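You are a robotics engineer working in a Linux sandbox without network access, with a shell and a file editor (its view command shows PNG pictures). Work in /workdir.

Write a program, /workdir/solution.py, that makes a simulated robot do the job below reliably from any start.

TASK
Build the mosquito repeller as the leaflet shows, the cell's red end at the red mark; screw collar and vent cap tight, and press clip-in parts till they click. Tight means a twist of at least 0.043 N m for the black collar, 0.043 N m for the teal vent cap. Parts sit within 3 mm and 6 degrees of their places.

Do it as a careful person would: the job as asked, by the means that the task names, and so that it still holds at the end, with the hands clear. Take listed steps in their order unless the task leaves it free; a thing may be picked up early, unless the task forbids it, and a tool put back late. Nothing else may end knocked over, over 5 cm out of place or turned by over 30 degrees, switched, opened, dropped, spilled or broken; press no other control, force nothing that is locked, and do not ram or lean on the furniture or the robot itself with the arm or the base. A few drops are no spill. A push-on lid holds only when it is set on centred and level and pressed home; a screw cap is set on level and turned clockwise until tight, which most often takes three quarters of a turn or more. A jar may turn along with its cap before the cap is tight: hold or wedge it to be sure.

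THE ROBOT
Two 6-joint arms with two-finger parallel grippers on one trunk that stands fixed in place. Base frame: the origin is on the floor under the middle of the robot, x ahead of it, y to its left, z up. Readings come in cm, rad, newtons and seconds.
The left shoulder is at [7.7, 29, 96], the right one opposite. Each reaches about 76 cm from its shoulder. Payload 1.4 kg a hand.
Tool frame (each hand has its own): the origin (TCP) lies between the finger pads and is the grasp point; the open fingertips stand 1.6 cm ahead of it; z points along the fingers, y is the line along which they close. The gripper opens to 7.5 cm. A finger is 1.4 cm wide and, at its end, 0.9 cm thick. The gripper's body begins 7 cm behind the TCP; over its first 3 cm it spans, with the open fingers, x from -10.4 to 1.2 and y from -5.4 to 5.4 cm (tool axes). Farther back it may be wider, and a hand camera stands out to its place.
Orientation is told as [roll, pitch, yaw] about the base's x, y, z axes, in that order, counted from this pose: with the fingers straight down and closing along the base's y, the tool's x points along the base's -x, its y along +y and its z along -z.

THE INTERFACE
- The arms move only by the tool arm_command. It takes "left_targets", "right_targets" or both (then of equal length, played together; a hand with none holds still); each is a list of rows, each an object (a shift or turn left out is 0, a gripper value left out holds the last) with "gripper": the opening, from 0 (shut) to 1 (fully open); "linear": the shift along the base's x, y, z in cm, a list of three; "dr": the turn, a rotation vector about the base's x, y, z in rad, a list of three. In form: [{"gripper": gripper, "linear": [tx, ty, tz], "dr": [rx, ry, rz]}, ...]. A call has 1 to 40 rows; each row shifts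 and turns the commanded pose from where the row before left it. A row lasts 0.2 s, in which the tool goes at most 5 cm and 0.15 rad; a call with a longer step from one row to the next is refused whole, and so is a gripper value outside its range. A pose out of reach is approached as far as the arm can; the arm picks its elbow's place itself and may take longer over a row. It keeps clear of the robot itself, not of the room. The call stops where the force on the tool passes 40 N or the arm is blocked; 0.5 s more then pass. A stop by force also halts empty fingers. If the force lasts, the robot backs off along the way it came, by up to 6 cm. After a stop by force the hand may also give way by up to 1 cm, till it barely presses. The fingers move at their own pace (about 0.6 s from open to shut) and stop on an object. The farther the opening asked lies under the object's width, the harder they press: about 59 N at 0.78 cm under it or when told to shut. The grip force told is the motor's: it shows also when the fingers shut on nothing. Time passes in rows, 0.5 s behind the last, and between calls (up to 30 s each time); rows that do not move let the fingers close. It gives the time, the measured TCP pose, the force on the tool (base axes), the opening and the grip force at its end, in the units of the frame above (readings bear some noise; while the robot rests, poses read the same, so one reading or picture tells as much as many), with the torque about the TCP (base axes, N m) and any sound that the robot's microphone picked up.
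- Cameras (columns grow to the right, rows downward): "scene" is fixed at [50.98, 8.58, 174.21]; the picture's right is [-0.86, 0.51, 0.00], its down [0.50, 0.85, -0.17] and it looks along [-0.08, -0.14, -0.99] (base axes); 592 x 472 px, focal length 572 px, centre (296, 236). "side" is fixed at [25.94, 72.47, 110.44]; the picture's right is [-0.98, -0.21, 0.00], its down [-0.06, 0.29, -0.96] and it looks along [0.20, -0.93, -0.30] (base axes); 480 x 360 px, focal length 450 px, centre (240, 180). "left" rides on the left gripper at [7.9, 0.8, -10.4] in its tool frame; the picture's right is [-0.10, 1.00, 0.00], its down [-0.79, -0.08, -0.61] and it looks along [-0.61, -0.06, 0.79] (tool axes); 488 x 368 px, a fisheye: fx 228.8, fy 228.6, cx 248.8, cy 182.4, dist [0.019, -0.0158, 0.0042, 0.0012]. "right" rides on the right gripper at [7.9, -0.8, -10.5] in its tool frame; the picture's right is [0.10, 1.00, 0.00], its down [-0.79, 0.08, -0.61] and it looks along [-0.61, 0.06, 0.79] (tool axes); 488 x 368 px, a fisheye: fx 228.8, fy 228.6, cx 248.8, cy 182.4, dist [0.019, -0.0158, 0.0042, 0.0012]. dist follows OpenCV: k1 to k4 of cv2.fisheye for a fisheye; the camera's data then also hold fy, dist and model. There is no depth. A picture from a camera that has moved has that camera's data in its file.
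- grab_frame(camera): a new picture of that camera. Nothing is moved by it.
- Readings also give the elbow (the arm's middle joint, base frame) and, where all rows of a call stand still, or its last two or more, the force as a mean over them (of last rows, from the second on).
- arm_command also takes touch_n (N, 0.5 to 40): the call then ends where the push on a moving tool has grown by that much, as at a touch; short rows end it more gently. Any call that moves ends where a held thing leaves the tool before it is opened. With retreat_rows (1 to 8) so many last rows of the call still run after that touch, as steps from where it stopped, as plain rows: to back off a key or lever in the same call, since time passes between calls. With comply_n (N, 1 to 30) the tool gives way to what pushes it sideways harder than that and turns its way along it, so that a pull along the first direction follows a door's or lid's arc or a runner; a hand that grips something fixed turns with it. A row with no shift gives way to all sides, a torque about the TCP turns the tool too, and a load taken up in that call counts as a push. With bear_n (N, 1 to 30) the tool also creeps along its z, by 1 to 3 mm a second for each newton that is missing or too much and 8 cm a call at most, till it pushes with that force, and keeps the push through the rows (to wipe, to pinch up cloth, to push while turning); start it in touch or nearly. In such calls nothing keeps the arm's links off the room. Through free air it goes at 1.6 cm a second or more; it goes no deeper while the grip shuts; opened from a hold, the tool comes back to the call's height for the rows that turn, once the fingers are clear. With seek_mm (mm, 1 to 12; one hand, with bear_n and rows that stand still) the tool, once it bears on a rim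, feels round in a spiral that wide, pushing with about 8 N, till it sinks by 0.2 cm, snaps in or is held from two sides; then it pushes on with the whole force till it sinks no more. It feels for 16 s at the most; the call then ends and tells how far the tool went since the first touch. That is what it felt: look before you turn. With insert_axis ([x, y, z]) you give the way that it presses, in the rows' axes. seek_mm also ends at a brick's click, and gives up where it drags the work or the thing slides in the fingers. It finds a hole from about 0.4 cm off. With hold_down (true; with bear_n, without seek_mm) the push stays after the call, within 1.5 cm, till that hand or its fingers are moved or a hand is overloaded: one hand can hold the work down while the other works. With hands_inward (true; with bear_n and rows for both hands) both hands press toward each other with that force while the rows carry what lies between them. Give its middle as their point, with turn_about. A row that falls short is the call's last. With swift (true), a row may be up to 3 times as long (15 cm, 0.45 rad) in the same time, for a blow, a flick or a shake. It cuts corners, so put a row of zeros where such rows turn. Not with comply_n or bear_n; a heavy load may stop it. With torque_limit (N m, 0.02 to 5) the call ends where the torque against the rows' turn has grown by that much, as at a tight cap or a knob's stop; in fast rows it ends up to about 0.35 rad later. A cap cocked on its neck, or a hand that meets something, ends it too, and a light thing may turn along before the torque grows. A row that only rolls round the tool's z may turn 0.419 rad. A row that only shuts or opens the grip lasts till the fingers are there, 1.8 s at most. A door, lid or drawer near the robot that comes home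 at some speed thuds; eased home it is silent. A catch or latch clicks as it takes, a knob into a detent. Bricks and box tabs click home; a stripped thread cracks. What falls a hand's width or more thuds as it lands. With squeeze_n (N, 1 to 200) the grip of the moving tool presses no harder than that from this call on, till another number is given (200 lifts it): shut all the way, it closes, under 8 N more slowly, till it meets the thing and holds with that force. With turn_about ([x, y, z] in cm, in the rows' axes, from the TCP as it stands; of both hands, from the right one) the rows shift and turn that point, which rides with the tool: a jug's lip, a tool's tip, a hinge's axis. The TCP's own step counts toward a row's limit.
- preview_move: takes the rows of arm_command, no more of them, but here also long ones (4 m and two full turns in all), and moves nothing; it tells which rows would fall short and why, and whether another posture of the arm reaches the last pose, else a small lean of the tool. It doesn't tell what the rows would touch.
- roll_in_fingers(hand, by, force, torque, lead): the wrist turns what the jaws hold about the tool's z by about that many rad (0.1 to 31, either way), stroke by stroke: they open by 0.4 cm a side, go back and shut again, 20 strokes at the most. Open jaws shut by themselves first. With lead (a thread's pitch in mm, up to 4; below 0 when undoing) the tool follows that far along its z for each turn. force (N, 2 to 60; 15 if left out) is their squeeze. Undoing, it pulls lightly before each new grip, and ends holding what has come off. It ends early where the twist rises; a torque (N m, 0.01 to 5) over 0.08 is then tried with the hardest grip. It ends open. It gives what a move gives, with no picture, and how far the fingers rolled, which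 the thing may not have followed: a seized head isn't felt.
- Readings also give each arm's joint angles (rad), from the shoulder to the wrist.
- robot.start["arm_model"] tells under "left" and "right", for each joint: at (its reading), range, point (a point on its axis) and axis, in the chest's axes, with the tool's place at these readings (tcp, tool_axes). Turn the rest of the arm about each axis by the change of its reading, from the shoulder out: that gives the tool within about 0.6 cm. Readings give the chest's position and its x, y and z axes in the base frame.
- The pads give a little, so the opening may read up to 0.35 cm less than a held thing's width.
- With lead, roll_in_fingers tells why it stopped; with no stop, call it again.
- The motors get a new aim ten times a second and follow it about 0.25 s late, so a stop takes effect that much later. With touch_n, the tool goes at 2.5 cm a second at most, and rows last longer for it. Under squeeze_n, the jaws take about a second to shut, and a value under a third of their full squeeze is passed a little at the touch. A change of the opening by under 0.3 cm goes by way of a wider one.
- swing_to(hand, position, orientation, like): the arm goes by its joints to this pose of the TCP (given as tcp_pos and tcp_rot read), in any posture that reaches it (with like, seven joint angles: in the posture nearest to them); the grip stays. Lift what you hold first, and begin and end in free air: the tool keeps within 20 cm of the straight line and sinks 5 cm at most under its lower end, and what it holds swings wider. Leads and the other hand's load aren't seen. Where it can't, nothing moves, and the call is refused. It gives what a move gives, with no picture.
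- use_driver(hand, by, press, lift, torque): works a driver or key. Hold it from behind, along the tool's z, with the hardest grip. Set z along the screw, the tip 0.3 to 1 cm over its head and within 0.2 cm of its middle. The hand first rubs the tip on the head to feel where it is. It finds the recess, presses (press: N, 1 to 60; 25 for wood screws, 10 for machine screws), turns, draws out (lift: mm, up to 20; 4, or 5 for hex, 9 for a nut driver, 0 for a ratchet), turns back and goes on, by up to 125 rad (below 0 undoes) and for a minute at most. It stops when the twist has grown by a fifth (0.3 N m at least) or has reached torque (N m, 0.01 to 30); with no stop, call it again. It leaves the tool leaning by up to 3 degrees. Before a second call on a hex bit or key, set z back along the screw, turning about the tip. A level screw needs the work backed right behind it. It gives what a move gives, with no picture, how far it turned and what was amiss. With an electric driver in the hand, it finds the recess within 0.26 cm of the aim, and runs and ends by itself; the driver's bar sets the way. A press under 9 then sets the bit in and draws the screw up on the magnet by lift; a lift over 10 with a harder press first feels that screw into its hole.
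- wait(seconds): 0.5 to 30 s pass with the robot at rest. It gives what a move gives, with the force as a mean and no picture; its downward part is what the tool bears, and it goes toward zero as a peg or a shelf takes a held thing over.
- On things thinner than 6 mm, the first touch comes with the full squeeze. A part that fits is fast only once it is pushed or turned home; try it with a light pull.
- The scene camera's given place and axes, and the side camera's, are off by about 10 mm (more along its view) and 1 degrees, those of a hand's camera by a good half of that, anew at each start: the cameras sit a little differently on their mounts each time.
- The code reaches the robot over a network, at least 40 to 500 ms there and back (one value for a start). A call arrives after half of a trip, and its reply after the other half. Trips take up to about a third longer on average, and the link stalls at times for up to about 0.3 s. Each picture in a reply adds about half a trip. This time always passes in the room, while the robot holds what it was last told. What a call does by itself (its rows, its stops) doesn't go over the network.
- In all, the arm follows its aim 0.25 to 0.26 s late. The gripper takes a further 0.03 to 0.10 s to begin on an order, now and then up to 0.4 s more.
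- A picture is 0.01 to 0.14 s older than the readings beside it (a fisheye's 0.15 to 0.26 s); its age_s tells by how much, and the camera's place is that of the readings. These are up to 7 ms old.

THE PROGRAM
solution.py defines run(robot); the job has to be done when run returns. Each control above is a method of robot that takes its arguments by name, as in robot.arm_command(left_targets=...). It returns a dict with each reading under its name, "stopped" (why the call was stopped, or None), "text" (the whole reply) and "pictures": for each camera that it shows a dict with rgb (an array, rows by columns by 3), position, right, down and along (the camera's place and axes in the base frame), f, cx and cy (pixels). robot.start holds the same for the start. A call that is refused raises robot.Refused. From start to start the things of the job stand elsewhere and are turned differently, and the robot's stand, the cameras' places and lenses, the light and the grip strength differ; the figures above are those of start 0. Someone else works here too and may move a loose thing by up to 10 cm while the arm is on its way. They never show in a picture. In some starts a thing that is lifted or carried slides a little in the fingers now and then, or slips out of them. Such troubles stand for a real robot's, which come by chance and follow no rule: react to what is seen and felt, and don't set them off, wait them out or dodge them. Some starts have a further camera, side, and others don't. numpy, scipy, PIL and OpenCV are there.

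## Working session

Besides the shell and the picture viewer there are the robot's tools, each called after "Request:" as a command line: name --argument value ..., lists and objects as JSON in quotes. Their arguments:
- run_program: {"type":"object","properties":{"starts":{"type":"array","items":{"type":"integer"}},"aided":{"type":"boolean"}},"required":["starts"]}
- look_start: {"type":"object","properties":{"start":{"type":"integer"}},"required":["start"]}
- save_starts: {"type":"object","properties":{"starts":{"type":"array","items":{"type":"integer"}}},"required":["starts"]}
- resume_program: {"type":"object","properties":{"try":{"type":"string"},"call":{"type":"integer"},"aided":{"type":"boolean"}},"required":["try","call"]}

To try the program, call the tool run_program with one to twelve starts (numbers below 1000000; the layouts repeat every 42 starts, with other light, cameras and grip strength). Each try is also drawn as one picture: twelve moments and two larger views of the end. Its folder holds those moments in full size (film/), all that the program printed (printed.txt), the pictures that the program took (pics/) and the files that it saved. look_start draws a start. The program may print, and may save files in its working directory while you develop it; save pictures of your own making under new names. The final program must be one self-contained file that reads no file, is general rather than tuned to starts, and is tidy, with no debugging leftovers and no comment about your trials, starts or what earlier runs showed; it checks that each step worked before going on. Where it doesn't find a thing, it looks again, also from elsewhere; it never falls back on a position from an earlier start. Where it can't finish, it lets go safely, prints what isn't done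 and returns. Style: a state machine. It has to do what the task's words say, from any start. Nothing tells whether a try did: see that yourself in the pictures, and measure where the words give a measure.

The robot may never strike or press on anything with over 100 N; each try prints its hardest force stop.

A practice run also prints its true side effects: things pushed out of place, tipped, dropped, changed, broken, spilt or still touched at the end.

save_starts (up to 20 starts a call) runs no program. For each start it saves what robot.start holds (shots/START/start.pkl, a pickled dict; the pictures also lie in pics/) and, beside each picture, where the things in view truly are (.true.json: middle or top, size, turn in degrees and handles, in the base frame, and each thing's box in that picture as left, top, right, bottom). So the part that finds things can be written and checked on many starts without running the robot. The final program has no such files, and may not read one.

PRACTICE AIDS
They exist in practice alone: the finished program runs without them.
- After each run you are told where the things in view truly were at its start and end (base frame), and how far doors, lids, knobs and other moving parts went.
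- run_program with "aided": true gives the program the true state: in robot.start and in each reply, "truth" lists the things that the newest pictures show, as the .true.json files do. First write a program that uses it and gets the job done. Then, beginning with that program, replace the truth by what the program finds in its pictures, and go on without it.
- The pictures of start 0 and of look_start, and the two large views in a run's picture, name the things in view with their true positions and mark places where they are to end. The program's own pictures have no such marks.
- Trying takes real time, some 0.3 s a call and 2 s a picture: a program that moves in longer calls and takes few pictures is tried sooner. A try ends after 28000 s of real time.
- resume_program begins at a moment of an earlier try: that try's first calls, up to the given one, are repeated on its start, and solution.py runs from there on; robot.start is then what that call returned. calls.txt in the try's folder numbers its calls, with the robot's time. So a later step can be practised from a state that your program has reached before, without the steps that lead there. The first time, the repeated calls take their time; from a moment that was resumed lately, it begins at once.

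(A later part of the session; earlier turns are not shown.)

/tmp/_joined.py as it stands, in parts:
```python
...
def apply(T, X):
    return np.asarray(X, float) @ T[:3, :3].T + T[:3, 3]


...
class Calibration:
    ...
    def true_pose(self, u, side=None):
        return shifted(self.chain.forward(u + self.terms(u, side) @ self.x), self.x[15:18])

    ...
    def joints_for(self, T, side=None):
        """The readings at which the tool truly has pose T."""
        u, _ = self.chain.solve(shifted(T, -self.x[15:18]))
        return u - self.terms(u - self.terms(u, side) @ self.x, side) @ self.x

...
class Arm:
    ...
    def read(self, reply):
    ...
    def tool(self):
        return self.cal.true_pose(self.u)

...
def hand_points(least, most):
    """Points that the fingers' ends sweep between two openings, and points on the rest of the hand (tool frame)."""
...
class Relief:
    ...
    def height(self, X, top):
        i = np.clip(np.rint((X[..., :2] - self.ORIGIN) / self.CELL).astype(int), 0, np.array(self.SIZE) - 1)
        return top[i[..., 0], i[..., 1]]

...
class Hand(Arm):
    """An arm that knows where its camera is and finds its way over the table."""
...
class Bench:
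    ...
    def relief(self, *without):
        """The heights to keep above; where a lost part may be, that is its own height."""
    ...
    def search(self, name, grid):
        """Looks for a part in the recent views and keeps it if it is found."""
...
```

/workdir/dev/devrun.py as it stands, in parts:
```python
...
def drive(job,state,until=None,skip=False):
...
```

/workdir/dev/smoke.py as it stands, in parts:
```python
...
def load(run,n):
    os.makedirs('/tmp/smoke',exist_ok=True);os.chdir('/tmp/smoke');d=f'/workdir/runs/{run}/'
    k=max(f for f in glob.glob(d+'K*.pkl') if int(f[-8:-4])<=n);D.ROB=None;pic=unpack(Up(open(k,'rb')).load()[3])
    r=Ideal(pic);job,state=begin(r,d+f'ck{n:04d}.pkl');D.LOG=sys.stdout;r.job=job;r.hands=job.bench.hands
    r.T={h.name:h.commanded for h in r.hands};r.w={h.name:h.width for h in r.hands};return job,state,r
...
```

```bash
cd /workdir; cat src/d_vision.py src/h_find.py
```

```text
# ---------------------------------------------------------------- fitting shapes to pictures

# For each colour: the mean of (log red/green, log blue/green, log brightness), taken relative
# to the pad, and the lower triangle of the root of its covariance.
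COLOURS = np.array([
    (0.245, -0.582, 0.018, 0.030, -0.073, 0.062, -0.001, 0.020, 0.266),
    (-0.003, 0.003, -0.036, 0.016, -0.001, 0.015, 0.017, 0.035, 0.181),
    (0.078, -0.112, 0.295, 0.024, -0.023, 0.029, -0.040, 0.166, 0.288),
    (0.071, -0.110, -0.850, 0.059, -0.106, 0.063, 0.004, 0.130, 0.280),
    (-0.612, -0.092, -0.045, 0.130, -0.007, 0.027, 0.061, -0.013, 0.319),
    (-0.445, -0.407, -0.071, 0.070, 0.034, 0.029, -0.014, -0.029, 0.241),
    (-0.589, -0.744, -0.109, 0.138, 0.019, 0.077, -0.065, 0.119, 0.292),
    (0.879, -0.182, -0.171, 0.144, -0.031, 0.041, -0.020, 0.006, 0.244),
    (0.460, -0.720, -0.250, 0.070, -0.170, 0.117, 0.066, 0.010, 0.361),
    (0.522, -0.227, -0.188, 0.079, -0.054, 0.044, 0.135, -0.024, 0.353),
    (0.133, -0.218, -0.064, 0.028, -0.032, 0.031, 0.116, 0.007, 0.284)], np.float32)

VIVID = (TEAL, GREEN, LIME, RED, AMBER, BROWN)
FOUND, SURE = 0.4, 0.75     # ratings of a fit


class Thing:
    """A shape with a pose and its covariance. A fitted part rides on its base; a level one rests flat."""

    snug = False        # it sits in its hollow in the pad

    def __init__(self, name, T, cov=None, base=None, shape=None, level=False):
        self.name, self.local, self.cov, self.base = name, T, cov, base
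        self.shape, self.level = shape or SHAPES[name], level
        self.rating = self.lead = 0.0       # how well it fits the pictures, and by how much better than in another attitude

    @property
    def T(self):
        return self.local if self.base is None else self.base.T @ self.local

    @T.setter
    def T(self, T):
        self.local, self.base = T, None

    @property
    def middle(self):
        return apply(self.T, self.shape.middle)


class View:
    """A picture, with the camera's pose and the pixels that the hand itself covers."""

    def __init__(self, picture, T=None, cov=None):
        self.image = cv2.GaussianBlur(picture["rgb"].astype(np.float32), (0, 0), 0.6)
        self.focal = np.array([picture["f"], picture.get("fy", picture["f"])])
        self.centre = np.array([picture["cx"], picture["cy"]]) - 0.5
        self.dist = picture["dist"] if picture.get("model") == "fisheye" else None
        u, _, v = np.linalg.svd(np.array([picture["right"], picture["down"], picture["along"]]).T)
        self.T, self.cov = pose(u @ v, picture["position"]) if T is None else T, cov
        self.free = np.pad(np.ones(np.array(self.image.shape[:2]) - 8, np.uint8), 4)
        if self.dist is not None:
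            self.free *= cv2.circle(np.zeros_like(self.free), self.centre.astype(int), 238, 1, -1)
        self.white, self.sensitivity, self.maps = np.ones(3), None, {}

    @property
    def eye(self):
        return self.T[:3, 3]

    def moved(self, T, cov=None):
        view = copy(self)
        view.T, view.cov = T, self.cov if cov is None else cov
        return view

    def project(self, X):
        return self.pixels((np.asarray(X, float) - self.eye) @ self.T[:3, :3])

    def pixels(self, X):
        if self.dist is None:
            return self.centre + self.focal * X[..., :2] / np.maximum(X[..., 2:], 1e-3)
        r = np.hypot(X[..., 0], X[..., 1]) + 1e-9
        angle = np.arctan2(r, X[..., 2])
        s, k = np.minimum(angle * angle, 2.5), self.dist
        angle *= 1 + s * (k[0] + s * (k[1] + s * (k[2] + s * k[3])))
        return self.centre + self.focal * X[..., :2] * (angle / r)[..., None]

    def sample(self, uv, image=None):
        image = self.image if image is None else image
        flat = np.zeros((-(-uv.size // 1024) * 512 + 512, 2), np.float32)
        flat[:uv.size // 2] = uv.reshape(-1, 2)
        values = cv2.remap(image, flat.reshape(-1, 512, 2), None, cv2.INTER_LINEAR)
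        return values.reshape(len(flat), -1)[:uv.size // 2].reshape(uv.shape[:-1] + image.shape[2:])

    def shows(self, uv):
        return self.free[self.cells(uv)] > 0

    def cells(self, uv):
        return tuple(np.clip(uv[..., k] + 0.5, 0, self.free.shape[1 - k] - 1).astype(np.intp) for k in (1, 0))

    def edginess(self, uv, tangent):
        """From -0.3 to 0.7: how clearly an edge runs through these pixels in these directions."""
        if "edges" not in self.maps:
            dx, dy = (cv2.Sobel(self.image, -1, k, 1 - k) / 8 for k in (1, 0))
            channels = []
            for angle in np.arange(6) * np.pi / 6:
                across, along = (((dy * np.cos(a) - dx * np.sin(a)) ** 2).mean(2) for a in np.float32([angle, angle + QUARTER]))
                strength = cv2.dilate(across / (across + 3 * along + 9), np.ones((2, 2)), anchor=(0, 0))
                channels.append((255 * cv2.GaussianBlur(strength, (0, 0), 1.0)).astype(np.uint8))
            self.maps["edges"] = np.array(channels)
        channel = np.rint(np.arctan2(tangent[..., 1], tangent[..., 0]) * 6 / np.pi).astype(int) % 6
        at = self.cells(uv - 0.5)
        return (self.maps["edges"][(channel, *at)] / 255 - 0.3) * self.free[at]

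    def likeness(self, uv, colours):
        """From -0.4 to 0.6: how much more these pixels look like their colours than like any other."""
        if "colours" not in self.maps:
            r, g, b = np.log(self.image * np.float32(75 / self.white) + 12).transpose(2, 0, 1) - np.float32(np.log(87))
            odds = []
            for m0, m1, m2, l00, l10, l11, l20, l21, l22 in COLOURS:
                u = (r - g - m0) / l00
                v = (b - g - m1 - l10 * u) / l11
                w = ((r + g + b) / 3 - m2 - l20 * u - l21 * v) / l22
                odds.append((1 + (u * u + v * v + w * w) / 4) ** -3.5 / (l00 * l11 * l22))
            rest = odds[WOOD] + odds[SLATE] + 0.05 * sum(odds[TEAL:BEIGE]) + 0.01 * odds[WHITE] + 0.03
            self.maps["colours"] = np.array([(255 * p / (p + rest)).astype(np.uint8) for p in odds])
        at = self.cells(uv)
        return (self.maps["colours"][(colours, *at)] / 255 - 0.4) * self.free[at]

    def without(self, things, border=1):
        """The same view with these things blanked out."""
        view = copy(self)
        view.free = self.free.copy()
        for thing in things:
            X = apply(thing.T, np.vstack([thing.shape.edges[:, :3], thing.shape.corners]))
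            X = X[unit(X - self.eye) @ self.T[:3, 2] > 0.2]
            if len(X) > 2:
                hull = cv2.convexHull(np.rint(self.project(X)).astype(np.int32))
                cv2.polylines(cv2.fillConvexPoly(view.free, hull, 0), [hull], True, 0, border)
        return view

    def unhidden(self, X, others):
        clear, rays = np.ones(len(X), bool), unit(X - self.eye)
        for other in others:
            to = other.middle - self.eye
            near = np.flatnonzero(clear & ((rays @ to) ** 2 > to @ to - other.shape.radius ** 2))
            if len(near):
                back = inverse(other.T)
                clear[near] = ~other.shape.hides(apply(back, X[near]), apply(back, self.eye))
        return clear

    def contour(self, thing, scene):
        """Visible edge points of a thing: in space, in the picture, their normals and kinds."""
        T = thing.T
        eye = apply(inverse(T), self.eye)
        points, along, side, kind, rim, keep = thing.shape.outline(eye)
        X = apply(T, points)
        uv = self.project(X + 0.01 * np.stack([0 * X, along @ T[:3, :3].T, side @ T[:3, :3].T]))
        keep &= self.shows(uv[0])
        keep[keep] = ~thing.shape.hides((points + 0.04 * side * rim[:, None])[keep], eye)
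        keep[keep] = self.unhidden(X[keep], [o for o in scene if o.name != thing.name])
        outer = keep & rim & (kind <= SIDE)
        outer[outer] = ~thing.shape.hides(2 * (points + 0.1 * side)[outer] - eye, eye)
        normal = unit(uv[1] - uv[0])[:, ::-1] * [1, -1]
        normal *= np.sign((normal * (uv[2] - uv[0])).sum(1))[:, None]
        return X[keep], uv[0, keep], normal[keep], np.where(outer, OUTLINE, kind)[keep]

    def find_edges(self, uv, normal, kind, reach, colour):
        """How far along each normal the picture's edge lies (px), and how distinct it is.

        The outline of a brightly coloured thing can't be an edge that has the same colour beyond it.
        """
        s = np.arange(-reach - 0.5, reach + 0.6, 0.5)
        line = uv[:, None] + s[:, None] * normal[:, None]
        tangent = normal[:, None, ::-1] * [1, -1]
        colours = self.sample(np.stack([line - tangent, line, line + tangent])).mean(0)
        change = colours[:, 2:] - colours[:, :-2]
        light = change.mean(2)
        g = np.sqrt(light ** 2 + 1.5 * ((change - light[..., None]) ** 2).sum(2))
        signed = np.maximum([light, -light, 0.7 * (change[..., 0] - change[..., 2])], 0)
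        g, s = np.choose(kind[:, None], [g, g, g, g, *signed, g]), s[1:-1]
        peak = (g[:, 1:-1] >= g[:, :-2]) & (g[:, 1:-1] > g[:, 2:])
        if colour in VIVID:
            beyond = self.likeness(line[:, 2:-2] + 2.5 * normal[:, None], colour)
            peak = peak * (1 - 1.5 * np.maximum(beyond, 0) * (kind == OUTLINE)[:, None])
        j = (peak * np.sqrt(g[:, 1:-1]) * np.exp(-0.5 * (s[1:-1] / (0.6 * reach)) ** 2)).argmax(1)
        i = np.arange(len(g))
        a, b, c = g[i, j], g[i, j + 1], g[i, j + 2]
        offset = s[j + 1] + 0.5 * np.clip(0.5 * (a - c) / np.minimum(a - 2 * b + c, -1e-6), -1, 1)
        return offset, peak[i, j] * b * b / (b * b + 16)

    def slope(self, X, normal):
        """Pixels along each normal for each cm that X moves."""
        uv = self.project(X + 0.01 * np.vstack([np.zeros(3), np.eye(3)])[:, None])
        return ((uv[1:] - uv[0]) * normal).sum(2).T / 0.01

    def skin(self, thing, scene, masked=True):
        """Visible skin points of a thing: pixels, colours and the area of each (px)."""
        skin, eye = thing.shape.skin, apply(inverse(thing.T), self.eye)
        to = eye - skin[:, :3]
        facing = (skin[:, 3:6] * unit(to)).sum(1)
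        X = apply(thing.T, skin[:, :3])
        uv = self.project(X)
        keep = (facing > 0.15) & (skin[:, 7] != UNKNOWN) & (self.shows(uv) | (not masked))
        keep[keep] = ~thing.shape.hides(skin[keep, :3] + 0.04 * skin[keep, 3:6], eye)
        keep[keep] = self.unhidden(X[keep], [o for o in scene if o.name != thing.name])
        area = skin[:, 6] * facing * self.focal.prod() / (to * to).sum(1)
        return uv[keep], skin[keep, 7].astype(int), area[keep]


def best_nudge(view, things, scene, centre, cov):
    """The motion of some things about a centre, as likely as cov tells, that best lays their edges on the picture's."""
    contours = [view.contour(thing, scene) for thing in things]
    colours = [np.where(kind == OUTLINE, thing.shape.colour, UNKNOWN) for thing, (*_, kind) in zip(things, contours)]
    X, uv, normal, _, colours = (np.concatenate(column) for column in (*zip(*contours), colours))
    X, uv, normal, colours = (column[::1 + len(X) // 250] for column in (X, uv, normal, colours))
    vivid = np.isin(colours, VIVID)
    slopes, root = np.stack([view.slope(X, axis) for axis in np.eye(2)], 1), np.linalg.cholesky(cov)
    J = np.concatenate([slopes, cross((X - centre)[:, None], slopes)], 2) @ root
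    rng, best = np.random.default_rng(0), np.zeros((1, 6))
    for scale in (1.4, 0.6, 0.25):
        tries = np.vstack([best, best[rng.integers(len(best), size=700)] + scale * rng.normal(size=(700, 6))])
        at = uv + np.moveaxis(J @ tries.T, 2, 0)
        inside, outside = (view.likeness(at[:, vivid] + d * normal[vivid], colours[vivid]) for d in (-2, 2))
        score = view.edginess(at, normal[:, ::-1] * [1, -1]).sum(1) + 0.6 * (inside - outside).sum(1)
        best = tries[np.argsort(0.1 * (tries ** 2).sum(1) - score)[:20]]
    return root @ best[0]


def adjust(views, things, free, scene, reaches, starts=()):
    """Moves the free views and things until the things' edges lie on those in the pictures.

    Their covariances serve as priors and are updated. Returns, for each thing, how many
    of its edge points were matched and how many were in view.
    """
    slots = {id(m): np.arange(6) + 6 * k for k, m in enumerate(free)}
    priors = [(m.T, np.linalg.inv(m.cov)) for m in free]
    for m, T in zip(free, starts):
        m.T = T
    for reach in reaches:
        H, b = np.zeros((6 * len(free),) * 2), np.zeros(6 * len(free))
        for m, (T, information) in zip(free, priors):
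            H[np.ix_(*[slots[id(m)]] * 2)], b[slots[id(m)]] = information, information @ gap(T, m.T)
        matches = {thing.name: np.zeros(2) for thing in things}
        for view, thing in product(views, things):
            X, uv, normal, kind = view.contour(thing, scene)
            if len(X) < 3:
                continue
            offset, weight = view.find_edges(uv, normal, kind, reach, thing.shape.colour)
            matches[thing.name] += (weight * np.exp(-offset ** 2)).sum(), len(X)
            movers = [(m, sign) for m, sign in ((thing.base or thing, 1), (view, -1)) if id(m) in slots]
            if movers:
                slope = view.slope(X, normal)
                J = np.hstack([sign * np.c_[slope, cross(X - m.T[:3, 3], slope)] for m, sign in movers])
                weight /= (1 + (offset / (0.25 * reach)) ** 2) * (0.25 * reach) ** 2
                at = np.concatenate([slots[id(m)] for m, _ in movers])
                H[np.ix_(at, at)] += J.T @ (J * weight[:, None])
                b[at] += J.T @ (weight * offset)
        cov = np.linalg.inv(H) if free else None
        for m in free:
            m.T, m.cov = nudged(m.T, cov[slots[id(m)]] @ b), cov[np.ix_(*[slots[id(m)]] * 2)]
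    return matches


# ---------------------------------------------------------------- finding parts

RESTING = spread(0.3, 0.3, 0.01, 0.002, 0.002, 0.2)
LEANING = spread(0.3, 0.3, 0.3, 0.2, 0.2, 0.2)
VIEW_SLACK = spread(*[0.03] * 3, *[0.0001] * 3)


def over(platform, X, inset=0.0):
    """Which points lie over the pad or the foot."""
    return (np.abs((X[..., :2] - platform.T[:2, 3]) @ platform.T[:2, :2]) < platform.shape.corners[:, :2].max(0) - inset).all(-1)


def laid(shape, R, middle, level):
    """Poses with attitudes R, the shape's middle over given points and its lowest point at a level."""
    T = pose(R, middle - R @ shape.middle)
    T[..., 2, 3] = level - (R[..., 2, :] @ shape.corners.T).min(-1)
    return T


def trust(view, X):
    return np.minimum(1.0, (22 / norm(X - view.eye, axis=-1)) ** 2)


class Search:
    """Looks for one part in some views: colour tells where, and edges tell exactly how it lies.

    The part may lie on the table or on a platform: the pad, or the foot with what is fitted to it.
    """

    def __init__(self, name, views, scene, platform=None):
        self.name, self.shape, self.part = name, SHAPES[name], PARTS[name]
        self.scene = [thing for thing in scene if thing.name != name]
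        self.platform, self.on_foot = platform, platform and platform.name == "foot"
        self.top = FOOT_TOP if self.on_foot else PAD_TOP
        parts = [thing for thing in self.scene if thing.name in PARTS
                 and (platform not in (thing, thing.base) or not self.on_foot or thing.shape.colour == self.shape.colour)]
        leaflet = [thing for thing in scene if thing.name == "leaflet"]
        self.all = [(view, blanked, blanked.without(leaflet)) for view in views for blanked in [view.without(parts)]]
        self.near = self.all
        skin = self.shape.skin[self.shape.skin[:, 7] != UNKNOWN]
        self.skin = skin[np.random.default_rng(0).permutation(len(skin))[:100]]

    def peaks(self, grid, count):
        """Where on the table the views agree that there is something of the part's colour."""
        level = np.where(over(self.platform, grid), self.top, 0)
        size = np.sort(np.ptp(self.shape.corners, axis=0))
        score = -1
        for height in (0.5 * size[0], min(2, 0.7 * np.ptp(self.shape.corners[:, 2]))):
            X = grid + (level + height)[..., None] * EZ
            votes, voters = 0, 0.2
            for _, _, view in self.all:
                uv, weight = view.project(X), trust(view, X)
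                votes, voters = votes + weight * view.likeness(uv, self.shape.colour), voters + weight * view.shows(uv)
            score = np.maximum(score, votes / voters)
        score, peaks = cv2.GaussianBlur(score, (0, 0), 0.25 * size[1] / (grid[1, 0, 0] - grid[0, 0, 0])), []
        while len(peaks) < count and score.max() > (0 if peaks else -0.2):
            peaks.append(grid.reshape(-1, 3)[score.argmax()])
            score[norm(grid - peaks[-1], axis=-1) < self.shape.radius + 0.5] = -1
        return peaks

    def focus(self, point):
        order = np.argsort([norm(view.eye - point) + 99 * ~view.shows(view.project(point + 2 * EZ)) for _, view, _ in self.all])
        self.near = [self.all[k] for k in order[:4]]

    def scores(self, poses, edges=1.0):
        """For many poses: how well skin colours and edges fit, on average over the views."""
        turn, shift = np.swapaxes(poses[:, :3, :3], 1, 2), poses[:, None, :3, 3]
        X, normals = self.skin[:, :3] @ turn + shift, self.skin[:, 3:6] @ turn
        total = weights = 0
        for _, view, coloured in self.near:
            facing = np.maximum(normals @ unit(view.eye - X[0].mean(0)), 0)
            score = 4 * (coloured.likeness(view.project(X), self.skin[:, 7].astype(int)) * facing) @ self.skin[:, 6] / self.skin[:, 6].sum()
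            if edges:
                eyes = ((view.eye - shift) @ poses[:, :3, :3])[:, 0]
                points, along, _, _, _, shown = self.shape.outline(eyes, 1 + len(self.shape.edges) // 110)
                uv = view.project(points @ turn + shift)
                tangent = view.project((points + 0.05 * along) @ turn + shift) - uv
                score += 2 * edges * (view.edginess(uv, tangent) * shown).mean(1)
            total, weights = total + trust(view, X[0, 0]) * score, weights + trust(view, X[0, 0])
        return total / weights

    def climb(self, poses, starts, sigma, plan):
        """Random searches that narrow down, one from each start. Returns their scores and poses, best first.

        The plan gives for each round how many searches go on, the tries of each, and the weight of edges.
        """
        rng, best = np.random.default_rng(0), np.atleast_2d(starts)
        for k, (searches, count, edges) in enumerate(plan):
            steps = rng.normal(size=(min(searches, len(best)), count, len(sigma))) * sigma * 0.68 ** k
            tries = best[:searches, None] + steps * (np.arange(count) > 0)[:, None]
            scores = self.scores(poses(tries.reshape(-1, len(sigma))), edges).reshape(-1, count)
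            order = np.argsort(-scores.max(1))
            best, scores = tries[order, scores.argmax(1)[order]], scores.max(1)[order]
        return list(zip(scores, poses(best)))

    def resting(self, rest, point, level, near):
        def poses(p):
            return laid(self.shape, about(2, p[:, 2]) @ rest, np.c_[p[:, :2], 0 * p[:, 0]], level)
        yaws = YAWS if abs(rest[2, 2]) < 0.99 or self.part.turns == 1 else YAWS[:8 if self.part.turns else 1]
        plan = [(16, 12, 0), (16, 12, 0), (16, 12, 1), (8, 16, 1), (4, 20, 1), (3, 20, 1)]
        return self.climb(poses, [(*point[:2], yaw) for yaw in yaws], np.array([near, near, 0.25]), plan)

    def leaning(self, T):
        """Searches for poses that are tipped out of pose T."""
        def poses(p):
            R = Rotation.from_rotvec(p[:, 3:]).as_matrix()
            return pose(R, p[:, :3] - R @ self.shape.middle)
        tips = [np.eye(3), *(rotation(0.5 * axis) for axis in about(2, YAWS[::2])[..., 0])]
        starts = [np.r_[apply(T, self.shape.middle), rotation_vector(tip @ T[:3, :3])] for tip in tips]
        plan = [(9, 20, 0), (9, 20, 1), (6, 24, 1), (4, 30, 1), (3, 30, 1), (2, 30, 1)]
        return self.climb(poses, starts, np.array([0.4] * 3 + [0.15] * 3), plan)

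    def guesses(self, peak):
        """Poses around a peak that fit: (pose, covariance, how odd it would be)."""
        radius, rests = self.shape.radius, self.part.rests
        near = 0.3 + 0.15 * radius
        levels = [TABLE] * int(~over(self.platform, peak, 2 * near)) + [TABLE + self.top] * int(over(self.platform, peak, -2 * near))
        found = [(score, T, RESTING, 0.03 * (rest is not rests[0]))
                 for rest, level in product(rests, levels) for score, T in self.resting(rest, peak, level, near)[:2]]
        by_rim = over(self.platform, peak, -radius - 1) and not over(self.platform, peak, radius)
        by_leaflet = peak[0] + radius > self.platform.T[0, 3] + LEAFLET_X
        if self.on_foot or (by_rim or by_leaflet) and self.name != "foot":
            usual, best = found[0][1], max(found, key=lambda guess: guess[0])[1]
            for start in [usual] + [best] * (not self.alike(usual, best)):
                start = shifted(start, (0.4 if start[2, 3] < TABLE + self.top - 0.1 else -0.4) * EZ)
                found += [(score, T, LEANING, 0.1) for score, T in self.leaning(start)]
        found.sort(key=lambda guess: -guess[0])
        chosen = []
        for score, T, cov, odd in found:
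            for like in self.lookalikes(T, cov is LEANING) if score > found[0][0] - 0.25 else ():
                if not any(cov is kind and self.alike(like, other) for other, kind, _ in chosen):
                    chosen.append((like, cov, odd + 0.06 * (cov is LEANING and like[2, 2] < -0.3)))
        return chosen

    def alike(self, A, B):
        twins = A @ like_turns(self.name) if self.part.turns else aligned(self.name, A, B)[None]
        return norm(apply(A, self.shape.middle) - apply(B, self.shape.middle)) < 0.5 and np.abs(twins - B)[:, :3, :3].max((1, 2)).min() < 0.25

    def lookalikes(self, T, leaning):
        """Poses that fill nearly the same space."""
        turns = about(2, {"shell": [0, QUARTER], "refill": [0, QUARTER], "foot": [0, np.pi]}.get(self.name, [0]))
        if self.name != "cover" and (leaning or abs(T[2, 2]) < 0.2):
            turns = [*turns, *(INVERTED @ turns)]
        centre = np.mean(self.shape.hulls[0], 0)
        likes = T @ pose(np.array(turns), centre - np.array(turns) @ centre)
        if self.part.rests is PLUG_RESTS and abs(T[2, 2]) < 0.5 and not leaning:
            likes = np.vstack([likes, pose(about(2, np.arctan2(T[1, 2], T[0, 2])) @ np.array([LYING, PROPPED]), T[:3, 3])])
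        level = apply(T, self.shape.corners)[:, 2].min()
        return likes if leaning else laid(self.shape, likes[:, :3, :3], likes[:, :3] @ [*self.shape.middle, 1], level)

    def trial(self, T, cov, odd):
        thing = Thing(self.name, T, cov, level=cov is not LEANING)
        views = [view.moved(view.T, VIEW_SLACK) for view, _, _ in self.near]
        if self.name == "ring":
            adjust(views, [thing], [thing], self.scene, (4, 3))
            (thing.T, pins), thing.cov = turned_to_silver(thing, views), cov
            odd -= np.clip(0.3 * pins, -0.1, 0.2)
        edges = adjust(views, [thing], [thing, *views], self.scene, ROUGH[2 if self.shape.radius > 3 else 4:])[self.name]
        return thing, edges, colour_match(thing, [near[2].moved(view.T) for near, view in zip(self.near, views)], self.scene), odd

    def rated(self, trials):
        """The trials' things with their ratings, best first."""
        most_edges, most_area = (max(least, *(trial[k][1] for trial in trials)) for k, least in ((1, 0.3 * len(self.shape.edges)), (2, 100)))
        for thing, edges, colour, odd in trials:
            thing.rating = 1.3 * (edges[0] - 0.35 * edges[1]) / most_edges + colour[0] / (most_area ** 0.3 * max(colour[1], 100) ** 0.7) - odd
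        return sorted((trial[0] for trial in trials), key=lambda thing: -thing.rating)

    def run(self, grid, known=None):
        """Candidates over a grid of table points, best first. A known pose gets the benefit of the doubt."""
        found = []
        if known and not (known.snug or known.base or self.on_foot):
            self.focus(known.middle)
            found = self.rated([self.trial(known.T, RESTING if known.level else LEANING, 0.05 * (not known.level) - 0.08 * (known.lead > 0.2) + 0.03)])
            if found[0].rating > 1 and known.lead > 0.2:
                return found
        if self.part.hollow and not self.on_foot:
            hollow = self.platform.T[:3, 3] + [*self.part.hollow[:2], 0]
            if norm(grid - hollow, axis=-1).min() < 1:
                self.focus(hollow)
                T = self.resting(self.part.rests[0], hollow, TABLE + PAD_TOP - self.part.hollow[2], 0.03)[0][1]
                found = self.rated([self.trial(T, spread(0.05, 0.05, 0.01, 0.005, 0.005, 0.2), -0.15)]) + found
                found[0].snug = True
                if found[0].rating > SURE:
                    return found[:1]
        for peak in self.peaks(grid, 3):
            self.focus(peak)
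            here = self.rated([self.trial(*guess) for guess in self.guesses(peak)])
            found += here
            if here[0].rating > SURE and self.shape.colour in VIVID or here[0].rating > 1:
                break
        return sorted(found, key=lambda thing: -thing.rating)


def colour_match(thing, views, scene):
    """The summed likeness of a thing's visible skin, and that skin's area (px)."""
    skins = [(view, *view.skin(thing, scene)) for view in views]
    return np.sum([(view.likeness(uv, colours) @ area, area.sum()) for view, uv, colours, area in skins], 0)


def turned_to_silver(ring, views):
    """The ring's pose with its x through the silver tabs and pins, and how clearly the pins show there as bright specks."""
    turns = about(2, np.arange(72) * np.pi / 72)
    tabs = np.array([(r, y, 2.2) for r in (-1.15, -0.9, 0.9, 1.15) for y in (-0.08, 0.08)]) @ turns.transpose(0, 2, 1)
    pins = np.array([(r, 0, z) for r in (-1, 1) for z in (0.05, 0.2)]) @ turns.transpose(0, 2, 1)
    tab_score, pin_score = np.zeros((2, len(turns)))
    for view in views:
        eye, weight = apply(inverse(ring.T), view.eye), trust(view, ring.middle) ** 2 / len(views)
        if unit(eye)[2] > 0.3:
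            uv = view.project(apply(ring.T, tabs))
            blue, shown = view.sample(uv) @ [-1, 0, 1] / (view.sample(uv).sum(-1) + 10), view.shows(uv)
            tab_score += weight * ((blue - np.median(blue[shown]) if shown.any() else 0 * blue) * shown).sum(1)
        if abs(unit(eye)[2]) < 0.7:
            uv, light = view.project(apply(ring.T, pins)), np.log(view.image[..., 2] + 12)
            specks = cv2.dilate(cv2.morphologyEx(light, cv2.MORPH_TOPHAT, np.ones((7, 7))), np.ones((3, 3)))
            shown = view.shows(uv) & ~ring.shape.hides((pins + 0.25 * unit(eye)).reshape(-1, 3), eye).reshape(uv.shape[:2])
            pin_score += weight * ((np.minimum(view.sample(uv, specks), 0.8) - 0.15) * shown).sum(1)
    k = (tab_score + 0.3 * pin_score).argmax()
    return ring.T @ pose(turns[k]), pin_score[k]


def rating(thing, views, scene):
    """How well a thing fits the views as it stands: about 1 if it is there, below 0 if not."""
    matched, seen = adjust(views, [thing], [], scene, [2])[thing.name]
    likeness, area = colour_match(thing, views, scene)
    return 1.3 * (matched - 0.35 * seen) / max(seen, 1) + likeness / max(area, 1)
```

```bash
cd /workdir; cat dev/devrun.py; cat dev/smoke.py; grep -n "no free way" -B6 runs/042_start733/log.txt | head -60; ls runs/042_start733 | head -40
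```

```text
"""dev wrapper: logging, checkpoints, picture records"""
import os,sys
os.environ['OMP_NUM_THREADS']=os.environ['OPENBLAS_NUM_THREADS']='1'
import lib,re,traceback,json
from lib import *
class Rob:
    def __init__(s,r,n=0): s.r=r;s.n=n;s.start=r.start;s.Refused=r.Refused;s.truth={};s.clock=0;s.note(r.start)
    def note(s,rep):
        s.clock=rep.get('clock',s.clock);s.last=rep
        t=rep.get('truth')
        if t:
            for x in (t['things'] if isinstance(t,dict) else t):
                if x['name'] in SHORT: s.truth[SHORT[x['name']]]=x
    def __getattr__(s,k):
        f=getattr(s.r,k)
        def g(**a):
            rep=f(**a);s.n+=k!='preview_move';s.note(rep);print(s.n,k,{x:y for x,y in a.items() if 'targets' not in x},*[l for l in rep['text'].splitlines() if not re.match('chest|(left|right)_(elbow|joint)|truth',l)],sep=' | ',file=CALLS,flush=True)
            extra=[l for l in rep['text'].splitlines() if re.search('sound|heard|click|thud|crack|short|reach|clear',l,re.I) and 'seek' not in a]
            if extra or rep.get('stopped') and 'torque' not in rep['stopped']: P('   !!',(rep.get('stopped') or '').split('; the comm')[0],*extra)
            return rep
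        return g
def P(*a): print(*[f'{x:.2f}' if isinstance(x,(float,np.floating)) else x for x in a],file=LOG,flush=True)
QUIET=False;LIMIT=1500
MM=np.array([10,10,10,57.3,57.3,57.3])
def f1(v): return '['+' '.join('%.1f'%x for x in v)+']'
def record(view,things,tag,at,size):
    im=cv2.hconcat([closeup(view,at,size,240),closeup(view,at,size,240,things)]);cv2.imwrite(f'L{ROB.n:04d}_{tag}.png',im[...,::-1])
def closeup(v,X,size,n=260,things=()):
    z=unit(X-v.eye);r=unit(np.cross(z,EZ));dn=np.cross(z,r);a,b=np.meshgrid(*[np.linspace(-size,size,n)]*2)
    uv=v.project(X+a[...,None]*r+b[...,None]*dn).astype(np.float32);im=cv2.remap(v.image,uv,None,cv2.INTER_CUBIC)
    im=(255*np.clip(im/np.percentile(im,99.5),0,1)**.8).astype(np.uint8)
    for t in things:
        Q=v.contour(t,things)[0]-v.eye;Q=Q*(norm(X-v.eye)/(Q@z))[:,None]
        for p in Q: cv2.circle(im,tuple(np.round((np.array([p@r,p@dn])/size+1)/2*(n-1)*16).astype(int)),10,(255,0,255),-1,cv2.LINE_AA,4)
    return im
def true_rel(name,ref='foot'):
    t,f=ROB.truth.get(name),ROB.truth.get(ref)
    if not t or not f: return ''
    d=(np.array(t['centre'])-f['centre'])@about(2,np.radians(f['yaw']));return f"TRUE {name} rel {d[0]:.2f} {d[1]:.2f} z{t['foot_top_z'][0]-75:.1f}-{t['foot_top_z'][1]-75:.1f} t{t['tilt']} y{wrap(t['yaw']-f['yaw'],360):.0f}"
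_look=Bench.look
_snap=Hand.snap
def snap(hand):
    v=_snap(hand)
    if BENCH is not None:
        keep=BENCH.views;BENCH.views=[]
        Pk(open(f'K{ROB.n:04d}.pkl','wb')).dump((BENCH,hand.name,LOOKING,pack(ROB.last['pictures'][hand.name]),ROB.truth));BENCH.views=keep
    return v
Hand.snap=snap;BENCH=ROB=None
def replay(f):
    """bench, hand, name, truth; hand.snap gives the recorded picture"""
    b,h,name,pic,tr=Up(open(f,'rb')).load();hand=b.hands[h=='right'];pic=unpack(pic);hand.snap=lambda:hand.view_of(pic);return b,hand,name,tr
def look(b,hand,name=None):
    global BENCH,LOOKING
    BENCH,LOOKING=b,name
    e=hand.tool;t0=b.things[name].T if name in b.things else None;h0=hand.held.T if hand.held else None
    v=_look(b,hand,name);o=[f'  #{ROB.n} look {hand.name[0]}','' if b.views and b.views[-1] is v else 'NOLOC',f1(gap(hand.tool,e)*MM)]
    things=b.scene
    if name in b.things: t=b.things[name];o+=[name,t.rating,f1(gap(t.T,t0)*MM)];at,size=t.middle,min(t.shape.radius,4)+1
    if hand.held:
        o+=['held',hand.held.rating,f1(gap(hand.held.T,h0)*MM)];w=Thing(hand.held.name,v.T@inverse(hand.mount)@hand.held.T);things=things+[w];at,size=w.middle-.5*EZ,w.shape.radius+1
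    if name in b.things or hand.held:
        u=copy(v);u.free=hand.view_of(ROB.last['pictures'][hand.name]).free if 'pictures' in ROB.last and ROB.last['pictures'] else v.free;record(u,things,name or 'held',at,size)
    if not QUIET or 'NOLOC' in o: P(*o)
    return v
Bench.look=look
_search=Bench.search
def search(b,name,grid):
    t=_search(b,name,grid);tr=ROB.truth.get(name);e='';bad=False
    if t and tr and 'pad' in ROB.truth: e=f1((t.middle-b.pad.middle-tr['centre']+ROB.truth['pad']['centre'])*10)+f" tilt {np.degrees(np.arccos(np.clip(t.T[2,2],-1,1))):.0f}/{tr['tilt']} yaw {np.degrees(np.arctan2(t.T[1,0],t.T[0,0])):.0f}/{tr['yaw']}"
    if e: bad=norm(t.middle-b.pad.middle-tr['centre']+ROB.truth['pad']['centre'])>.3 or abs(np.degrees(np.arccos(np.clip(t.T[2,2],-1,1)))-tr['tilt'])>8 or (PARTS[name].turns and abs(wrap(np.degrees(np.arctan2(t.T[1,0],t.T[0,0]))-tr['yaw'],360/PARTS[name].turns))>6 and tr['tilt']<30)
    if not QUIET or not t or t.rating<.5 or bad: P('  search',name,t and t.rating,e)
    return t
Bench.search=search
_measure=Bench.measure
def measure(b,name,views):
    t,e=_measure(b,name,views);P('  seen',name,len(views),t.rating,'rise',e,true_rel(name)[10+len(name):]);return t,e
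Bench.measure=measure
_follow=Arm.follow
def follow(h,path,opening=None,free=True,ease=True,**k):
    u=h.u[5]
    try: _follow(h,path,opening,free,ease,**k)
    except Stopped as e:
        if not ease: TW.append('%.1f:STOP'%(u-h.u[5]))
        raise
    if not ease: TW.append('%.1f:%.2f'%(u-h.u[5],h.twist))
Arm.follow=follow;TW=[]
_rub=Arm.rub
def rub(h,point):
    p0=apply(h.tool,point);tr=[];send=h.send
    def s(*a,**k): send(*a,**k);tr.append(f1((apply(h.tool,point)-p0)*10).replace(' ',','))
    h.send=s
    try: r=_rub(h,point)
    finally: del h.send
    P('  rub',int(r),len(tr),*tr);return r
Arm.rub=rub
_nudge=Arm.nudge
def nudge(h,step,free=True):
    u=h.u;sd=h.cal.side.copy();_nudge(h,step,free);print(ROB.n,h.name[0],int(free),*np.round(np.r_[step*1000,(h.u-u)*1000,sd],1),file=NUDGES,flush=True)
Arm.nudge=nudge;NUDGES=open('/dev/null','w')
lib.print=P;LOG=sys.stdout
class Pk(pickle.Pickler):
    def persistent_id(s,o):
        if isinstance(o,Rob): return 'rob'
        if isinstance(o,Shape): return next((k for k,v in SHAPES.items() if v is o),None)
class Up(pickle.Unpickler):
    def find_class(s,m,n): return (ROB.Refused if ROB else Exception) if n=='Refused' else super().find_class(m,n)
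    def persistent_load(s,k): return ROB if k=='rob' else SHAPES[k]
def checkpoint(job,state):
    import gzip
    b=job.bench;keep=b.views;b.views=[]
    try: Pk(open(f'ck{ROB.n:04d}.pkl','wb')).dump((job,state.__name__,ROB.n,ROB.truth))
    except Exception as e: os.remove(f'ck{ROB.n:04d}.pkl')
    b.views=keep
def begin(robot,resume=None):
    global LOG,CALLS,ROB,NUDGES
    NUDGES=open('nudges.txt','w')
    LOG=open('log.txt','w');CALLS=open('replies.txt','w');ROB=Rob(robot)
    if resume:
        job,state,ROB.n,ROB.truth=Up(open(resume,'rb')).load();return job,getattr(job,state)
    job=Job(ROB);return job,job.survey
def status(job):
    h=job.leg.hand;o=[]
    if h.held and job.leg.final:
        try:
            o+=[f1(job.offset()*10),'r%.1f/%.1f'%(job.carrier.rating,h.held.rating)]
            t,f=ROB.truth.get(job.name),ROB.truth.get('foot')
            foot=job.bench.things['foot'];W=h.tool@h.held.T
            e=(apply(W,h.held.shape.middle)-foot.middle)-(np.array(t['centre'])-f['centre']);x=unit(h.tool[:3,0]*[1,1,0])
            o+=['err',f1(np.array([e@x,e@np.cross(x,EZ),e[2]])*10),'t%.0f'%np.degrees(np.arccos(W[2,2]))]
        except Exception: pass
    return o+[true_rel(job.name)[10+len(job.name):]]
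CHAINS=[STEPS,STEPS[:4],STEPS[4:8],('refill',*STEPS[8:])]
def start_number(): return int(os.getcwd().split('start')[-1])
def drive(job,state,until=None,skip=False):
    while state:
        n=state.__name__;o=[]
        if n=='finish' and skip and len(job.todo)>1:
            P('SKIP',job.name)
            if job.holding: job.hand.open_to(4);job.withdraw(job.hand)
            gone={job.name}
            for k in STEPS:
                if PARTS[k].carrier in gone: gone.add(k)
            job.todo=[k for k in job.todo if k not in gone];job.begin_part()
            if job.todo: state=job.locate;continue
        if n=='pick': o=[job.name,job.leg.hand.name,'final' if job.leg.final else 'free' if job.leg.goals is None else 'stop',f'tilt={np.degrees(np.arccos(min(1,-(squared_up(job.name,job.bench.things[job.name].T)@job.leg.grip)[2,2]))):.0f}',job.leg.cost]
        elif n in VERBOSE: o=status(job)
        if n not in('locate','plan','approach','set_down','align','insert','sink','stroke','wind_back','check') or not QUIET:
            if TW: P('  twists',*TW);TW.clear()
            P(f'{n.upper()} #{ROB.n}',*o)
        if n not in('stroke','wind_back'): checkpoint(job,state)
        if ROB.clock>LIMIT: P('LIMIT');return
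        if until and until(job,state): return
        try: state=job.step(state)
        except Exception: P(traceback.format_exc()[-700:]);return
VERBOSE=('align','insert','sink','press','screw','release','caught')
"""runs states from a checkpoint on an ideal fake robot with a frozen picture: smoke.py RUN ckN state[,state..] [name]"""
import sys,os;sys.path.insert(0,'/workdir/dev')
from devrun import *
import devrun as D
class Ideal:
    Refused=KeyboardInterrupt
    def __init__(s,pic): s.pic=pic;s.start={};s.say=''
    def rep(s):
        r={'stopped':None,'text':s.say,'clock':0}
        for h in s.hands:
            T=s.T[h.name];u=h.chain.solve(T)[0];rd=np.zeros(7);rd[Chain.REAL]=u*h.chain.sign+Chain.ZERO
            r.update({h.name+'_joint angles':rd,h.name+'_tcp_pos':T[:3,3],h.name+'_tcp_rot':Rotation.from_matrix(T[:3,:3]@DOWN).as_euler('xyz'),h.name+'_gripper_width':s.w[h.name],h.name+'_ft_torque':[0,0,.2]})
        return r
    def arm_command(s,**a):
        for h in s.hands:
            for row in a.get(h.name+'_targets',[]):
                s.T[h.name]=nudged(s.T[h.name],np.r_[row['linear'],row['dr']])
                if 'gripper' in row: s.w[h.name]=row['gripper']*7.5 or s.job.leg.width-.05
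        return s.rep()
    def wait(s,**a): return s.rep()
    swing_to=wait
    def grab_frame(s,camera): return {**s.rep(),'pictures':{camera:s.pic}}
def load(run,n):
    os.makedirs('/tmp/smoke',exist_ok=True);os.chdir('/tmp/smoke');d=f'/workdir/runs/{run}/'
    k=max(f for f in glob.glob(d+'K*.pkl') if int(f[-8:-4])<=n);D.ROB=None;pic=unpack(Up(open(k,'rb')).load()[3])
    r=Ideal(pic);job,state=begin(r,d+f'ck{n:04d}.pkl');D.LOG=sys.stdout;r.job=job;r.hands=job.bench.hands
    r.T={h.name:h.commanded for h in r.hands};r.w={h.name:h.width for h in r.hands};return job,state,r
if __name__=='__main__':
    for st in sys.argv[3].split(','):
        job,state,r=load(sys.argv[1],int(sys.argv[2]))
        if len(sys.argv)>4: exec(sys.argv[4])
        n=[0]
        def until(j,s): n[0]+=1;return n[0]>int(os.environ.get('N',4))
        drive(job,getattr(job,st),until)
1-SURVEY #0
2-PICK #33 shell left final tilt=0 0.85
3-   !!  heard: snap
4-RELEASE #69 [0.1 -1.1 -0.1] r1.4/0.9 err [0.3 1.0 -0.9] t1 -3.61 0.06 z2.4-9.9 t1 y-180
5:there is no free way for the right hand
6-RECOVER #76
7-PICK #84 ring left free tilt=0 0.18
8-no longer in its place: heating ring
9-RECOVER #88
10:there is no free way for the right hand
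11-RECOVER #91
12:there is no free way for the right hand
13-RECOVER #96
14:there is no free way for the right hand
K0004.pkl
K0007.pkl
K0010.pkl
K0013.pkl
K0017.pkl
K0020.pkl
K0023.pkl
K0026.pkl
K0030.pkl
K0033.pkl
K0037.pkl
K0040.pkl
K0050.pkl
K0052.pkl
K0059.pkl
K0061.pkl
K0064.pkl
K0076.pkl
K0081.pkl
K0084.pkl
K0088.pkl
K0096.pkl
K0101.pkl
L0037_shell.png
L0040_shell.png
L0050_foot.png
L0052_foot.png
L0059_foot.png
L0061_foot.png
L0064_foot.png
L0088_ring.png
calls.txt
film
film.png
log.txt
nudges.txt
pics
printed.txt
replies.txt
solution.py
```

```bash
cd /workdir; grep -rl "robot's body" runs/*/log.txt | head -20; grep -h "robot's body" runs/*/log.txt | cut -c1-400 | sort | uniq -c | sort -rn | head -20
```

```text
runs/038_start516/log.txt
runs/038_start520/log.txt
runs/038_start533/log.txt
runs/041_start706/log.txt
      1    !! stopped in row 11 (right hand): the force on the tool passed its limit at 40 N (the readings are from after the stop) right hand out of reach, approached as far as the arm can: row 10 (row 10: the arm would meet the robot's body; short by 2.2 cm and 0.14 rad) heard: pop
      1    !!  right hand out of reach, approached as far as the arm can: row 5 (row 5: the arm would meet the robot's body; short by 0.4 cm and 0.07 rad)
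      1    !!  right hand out of reach, approached as far as the arm can: row 3 (row 3: the arm would meet the robot's body; short by 0.2 cm and 0.087 rad)
      1    !!  right hand out of reach, approached as far as the arm can: row 2 (row 2: the arm would meet the robot's body; short by 0.3 cm and 0.087 rad)
      1    !!  right hand out of reach, approached as far as the arm can: row 1 (row 1: the arm would meet the robot's body; short by 0.2 cm and 0.07 rad)
      1    !!  left hand out of reach, approached as far as the arm can: row 9 (row 9: the arm would meet the robot's body; short by 0.4 cm and 0.07 rad)
```

```bash
cd /workdir/dev; export OMP_NUM_THREADS=1; cat > _t.py <<'E'
from smoke import *
for run,n in (('042_start733',91),('042_start745',None),('042_start748',None)):
    if n is None:
        L=open(f'/workdir/runs/{run}/log.txt').read().splitlines()
        k=[i for i,l in enumerate(L) if 'no free way' in l]
        n=int(re.search(r'#(\d+)',L[k[1]+1]).group(1))
    job,state,r=load(run,n)
    b=job.bench
    tr=Hand.travel
    def travel(h,T,relief,opening=None):
        try: tr(h,T,relief,opening)
        except Trouble as e:
            print(e,h.name,'from',h.tool[:3,3].round(1),h.u.round(2),'to',T[:3,3].round(1),h.cal.joints_for(T).round(2))
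            for X in (h.tool,T):
                pts=np.vstack(hand_points(7.5,7.5));W=apply(X,pts);r_=W[:,2]-relief.height(W,relief.coarse);k=r_.argmin();print('  room',r_[k].round(1),pts[k].round(1),W[k].round(1))
            a,b_=h.u,h.cal.joints_for(T)
            for s in np.linspace(0,1,9):
                X=h.cal.true_pose(a+(b_-a)*s);W=apply(X,pts);r_=W[:,2]-relief.height(W,relief.coarse);k=r_.argmin();print('    ',s,r_[k].round(1),pts[k].round(1),W[k].round(1))
            raise
    Hand.travel=travel
    c=[0]
    def until(j,s): c[0]+=1;return c[0]>2
    drive(job,state,until)
    Hand.travel=tr
E
python3 _t.py 2>&1 | cut -c1-200
```

```text
Traceback (most recent call last):
  File "/workdir/dev/_t.py", line 7, in <module>
    job,state,r=load(run,n)
                ~~~~^^^^^^^
  File "/workdir/dev/smoke.py", line 26, in load
    r=Ideal(pic);job,state=begin(r,d+f'ck{n:04d}.pkl');D.LOG=sys.stdout;r.job=job;r.hands=job.bench.hands
                           ~~~~~^^^^^^^^^^^^^^^^^^^^^^
  File "/workdir/dev/devrun.py", line 119, in begin
    job,state,ROB.n,ROB.truth=Up(open(resume,'rb')).load();return job,getattr(job,state)
                                 ~~~~^^^^^^^^^^^^^
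FileNotFoundError: [Errno 2] No such file or directory: '/workdir/runs/042_start733/ck0091.pkl'
```

```bash
cd /workdir/dev; cat ../runs/042_start733/log.txt | cut -c1-200; ls ../runs/042_start733/ck* ../runs/042_start745/ck* ../runs/042_start748/ck* | xargs -n1 basename | tr '\n' ' '; cat ../runs/042_start745/log.txt ../runs/042_start748/log.txt | cut -c1-200; cat lib.py
```

```text
SURVEY #0
PICK #33 shell left final tilt=0 0.85
   !!  heard: snap
RELEASE #69 [0.1 -1.1 -0.1] r1.4/0.9 err [0.3 1.0 -0.9] t1 -3.61 0.06 z2.4-9.9 t1 y-180
there is no free way for the right hand
RECOVER #76
PICK #84 ring left free tilt=0 0.18
no longer in its place: heating ring
RECOVER #88
there is no free way for the right hand
RECOVER #91
there is no free way for the right hand
RECOVER #96
there is no free way for the right hand
RECOVER #101
FINISH #103
Not done: heating ring
SURVEY #0
there is no free way for the right hand
RECOVER #30
there is no free way for the right hand
RECOVER #35
there is no free way for the right hand
RECOVER #40
  search lens 0.10 [-0.3 -0.3 -0.0] tilt 180/180 yaw 178/167.0
the lamp lens is not where it was
RECOVER #48
there is no free way for the right hand
RECOVER #53
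FINISH #55
Not done: lamp lens
SURVEY #0
there is no free way for the right hand
RECOVER #30
there is no free way for the right hand
RECOVER #32
there is no free way for the right hand
RECOVER #34
there is no free way for the right hand
RECOVER #39
there is no free way for the right hand
RECOVER #44
FINISH #46
Not done: cell cover
import glob,pickle,os,sys,time
def source(skip=()): return ''.join(open(f).read() for f in sorted(glob.glob('/workdir/src/*.py')) if os.path.basename(f)[0] not in skip)
open("/tmp/_joined.py","w").write(source());exec(compile(source(),"/tmp/_joined.py","exec"))
np.set_printoptions(precision=2,suppress=True,linewidth=190)
NAMES=dict(foot='weighted heater foot',cell='green heater cell',refill='amber refill',wick='beige wick',cover='teal cell cover',holder='white wick holder',collar='black collar',shell='white heater shell',ring='brown heating ring',cap='teal vent cap',button='orange button cap',lens='green lamp lens',pad='grey parts pad')
SHORT={v:k for k,v in NAMES.items()}
def start_of(s): return pickle.load(open(f'/workdir/shots/{s}/start.pkl','rb'))
def truth_of(s):
    import json
    return {SHORT[t['name']]:t for f in glob.glob(f'/workdir/shots/{s%42}/pics/*.true.json') for t in json.load(open(f))['things'] if t['name'] in SHORT}
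def pack(p): return {**p,'rgb':cv2.imencode('.png',p['rgb'])[1]}
def unpack(p): return {**p,'rgb':cv2.imdecode(p['rgb'],1)}
def stream(f):
    with open(f,'rb') as h:
        while True:
            try: yield pickle.load(h)
            except EOFError: return
def tile(ims,cols):
    h=max(i.shape[0] for i in ims);w=max(i.shape[1] for i in ims)
    M=np.zeros((h*((len(ims)+cols-1)//cols),w*cols,3),np.uint8)
    for k,i in enumerate(ims): M[k//cols*h:k//cols*h+i.shape[0],k%cols*w:k%cols*w+i.shape[1]]=i
    return M
def save(f,im): cv2.imwrite('/workdir/v/'+f,im[...,::-1])
def draw(v,things,z=1,scene=None,at=None,size=None,gain=1,dots=True):
    im=np.clip(v.image*gain*(.6+.4*v.free[...,None]),0,255).astype(np.uint8);o=np.zeros(2)
    if at is not None: o=np.array(at)-size/2/z
    im=cv2.warpAffine(im,np.array([[z,0,-o[0]*z],[0,z,-o[1]*z]],float),(size,size) if size else (int(im.shape[1]*z),int(im.shape[0]*z)),flags=cv2.INTER_CUBIC)
    for t in things if dots else ():
        for u in v.contour(t,things if scene is None else scene)[1]: cv2.circle(im,tuple(np.round((u-o)*z*16).astype(int)),10,(255,0,255),-1,cv2.LINE_AA,4)
    return im
class Fake:
    def __init__(s,st): s.start=st
def closeup(v,X,size,n=260,things=()):
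    z=unit(X-v.eye);r=unit(np.cross(z,EZ));dn=np.cross(z,r);a,b=np.meshgrid(*[np.linspace(-size,size,n)]*2)
    uv=v.project(X+a[...,None]*r+b[...,None]*dn).astype(np.float32);im=cv2.remap(v.image,uv,None,cv2.INTER_CUBIC)
    im=(255*np.clip(im/np.percentile(im,99.5),0,1)**.8).astype(np.uint8)
    for t in things:
        Q=v.contour(t,things)[0]-v.eye;Q=Q*(norm(X-v.eye)/(Q@z))[:,None]
        for p in Q: cv2.circle(im,tuple(np.round((np.array([p@r,p@dn])/size+1)/2*(n-1)*16).astype(int)),10,(255,0,255),-1,cv2.LINE_AA,4)
    return imls: cannot access '../runs/042_start733/ck*': No such file or directory
ls: cannot access '../runs/042_start745/ck*': No such file or directory
ls: cannot access '../runs/042_start748/ck*': No such file or directory
basename: missing operand
Try 'basename --help' for more information.
```

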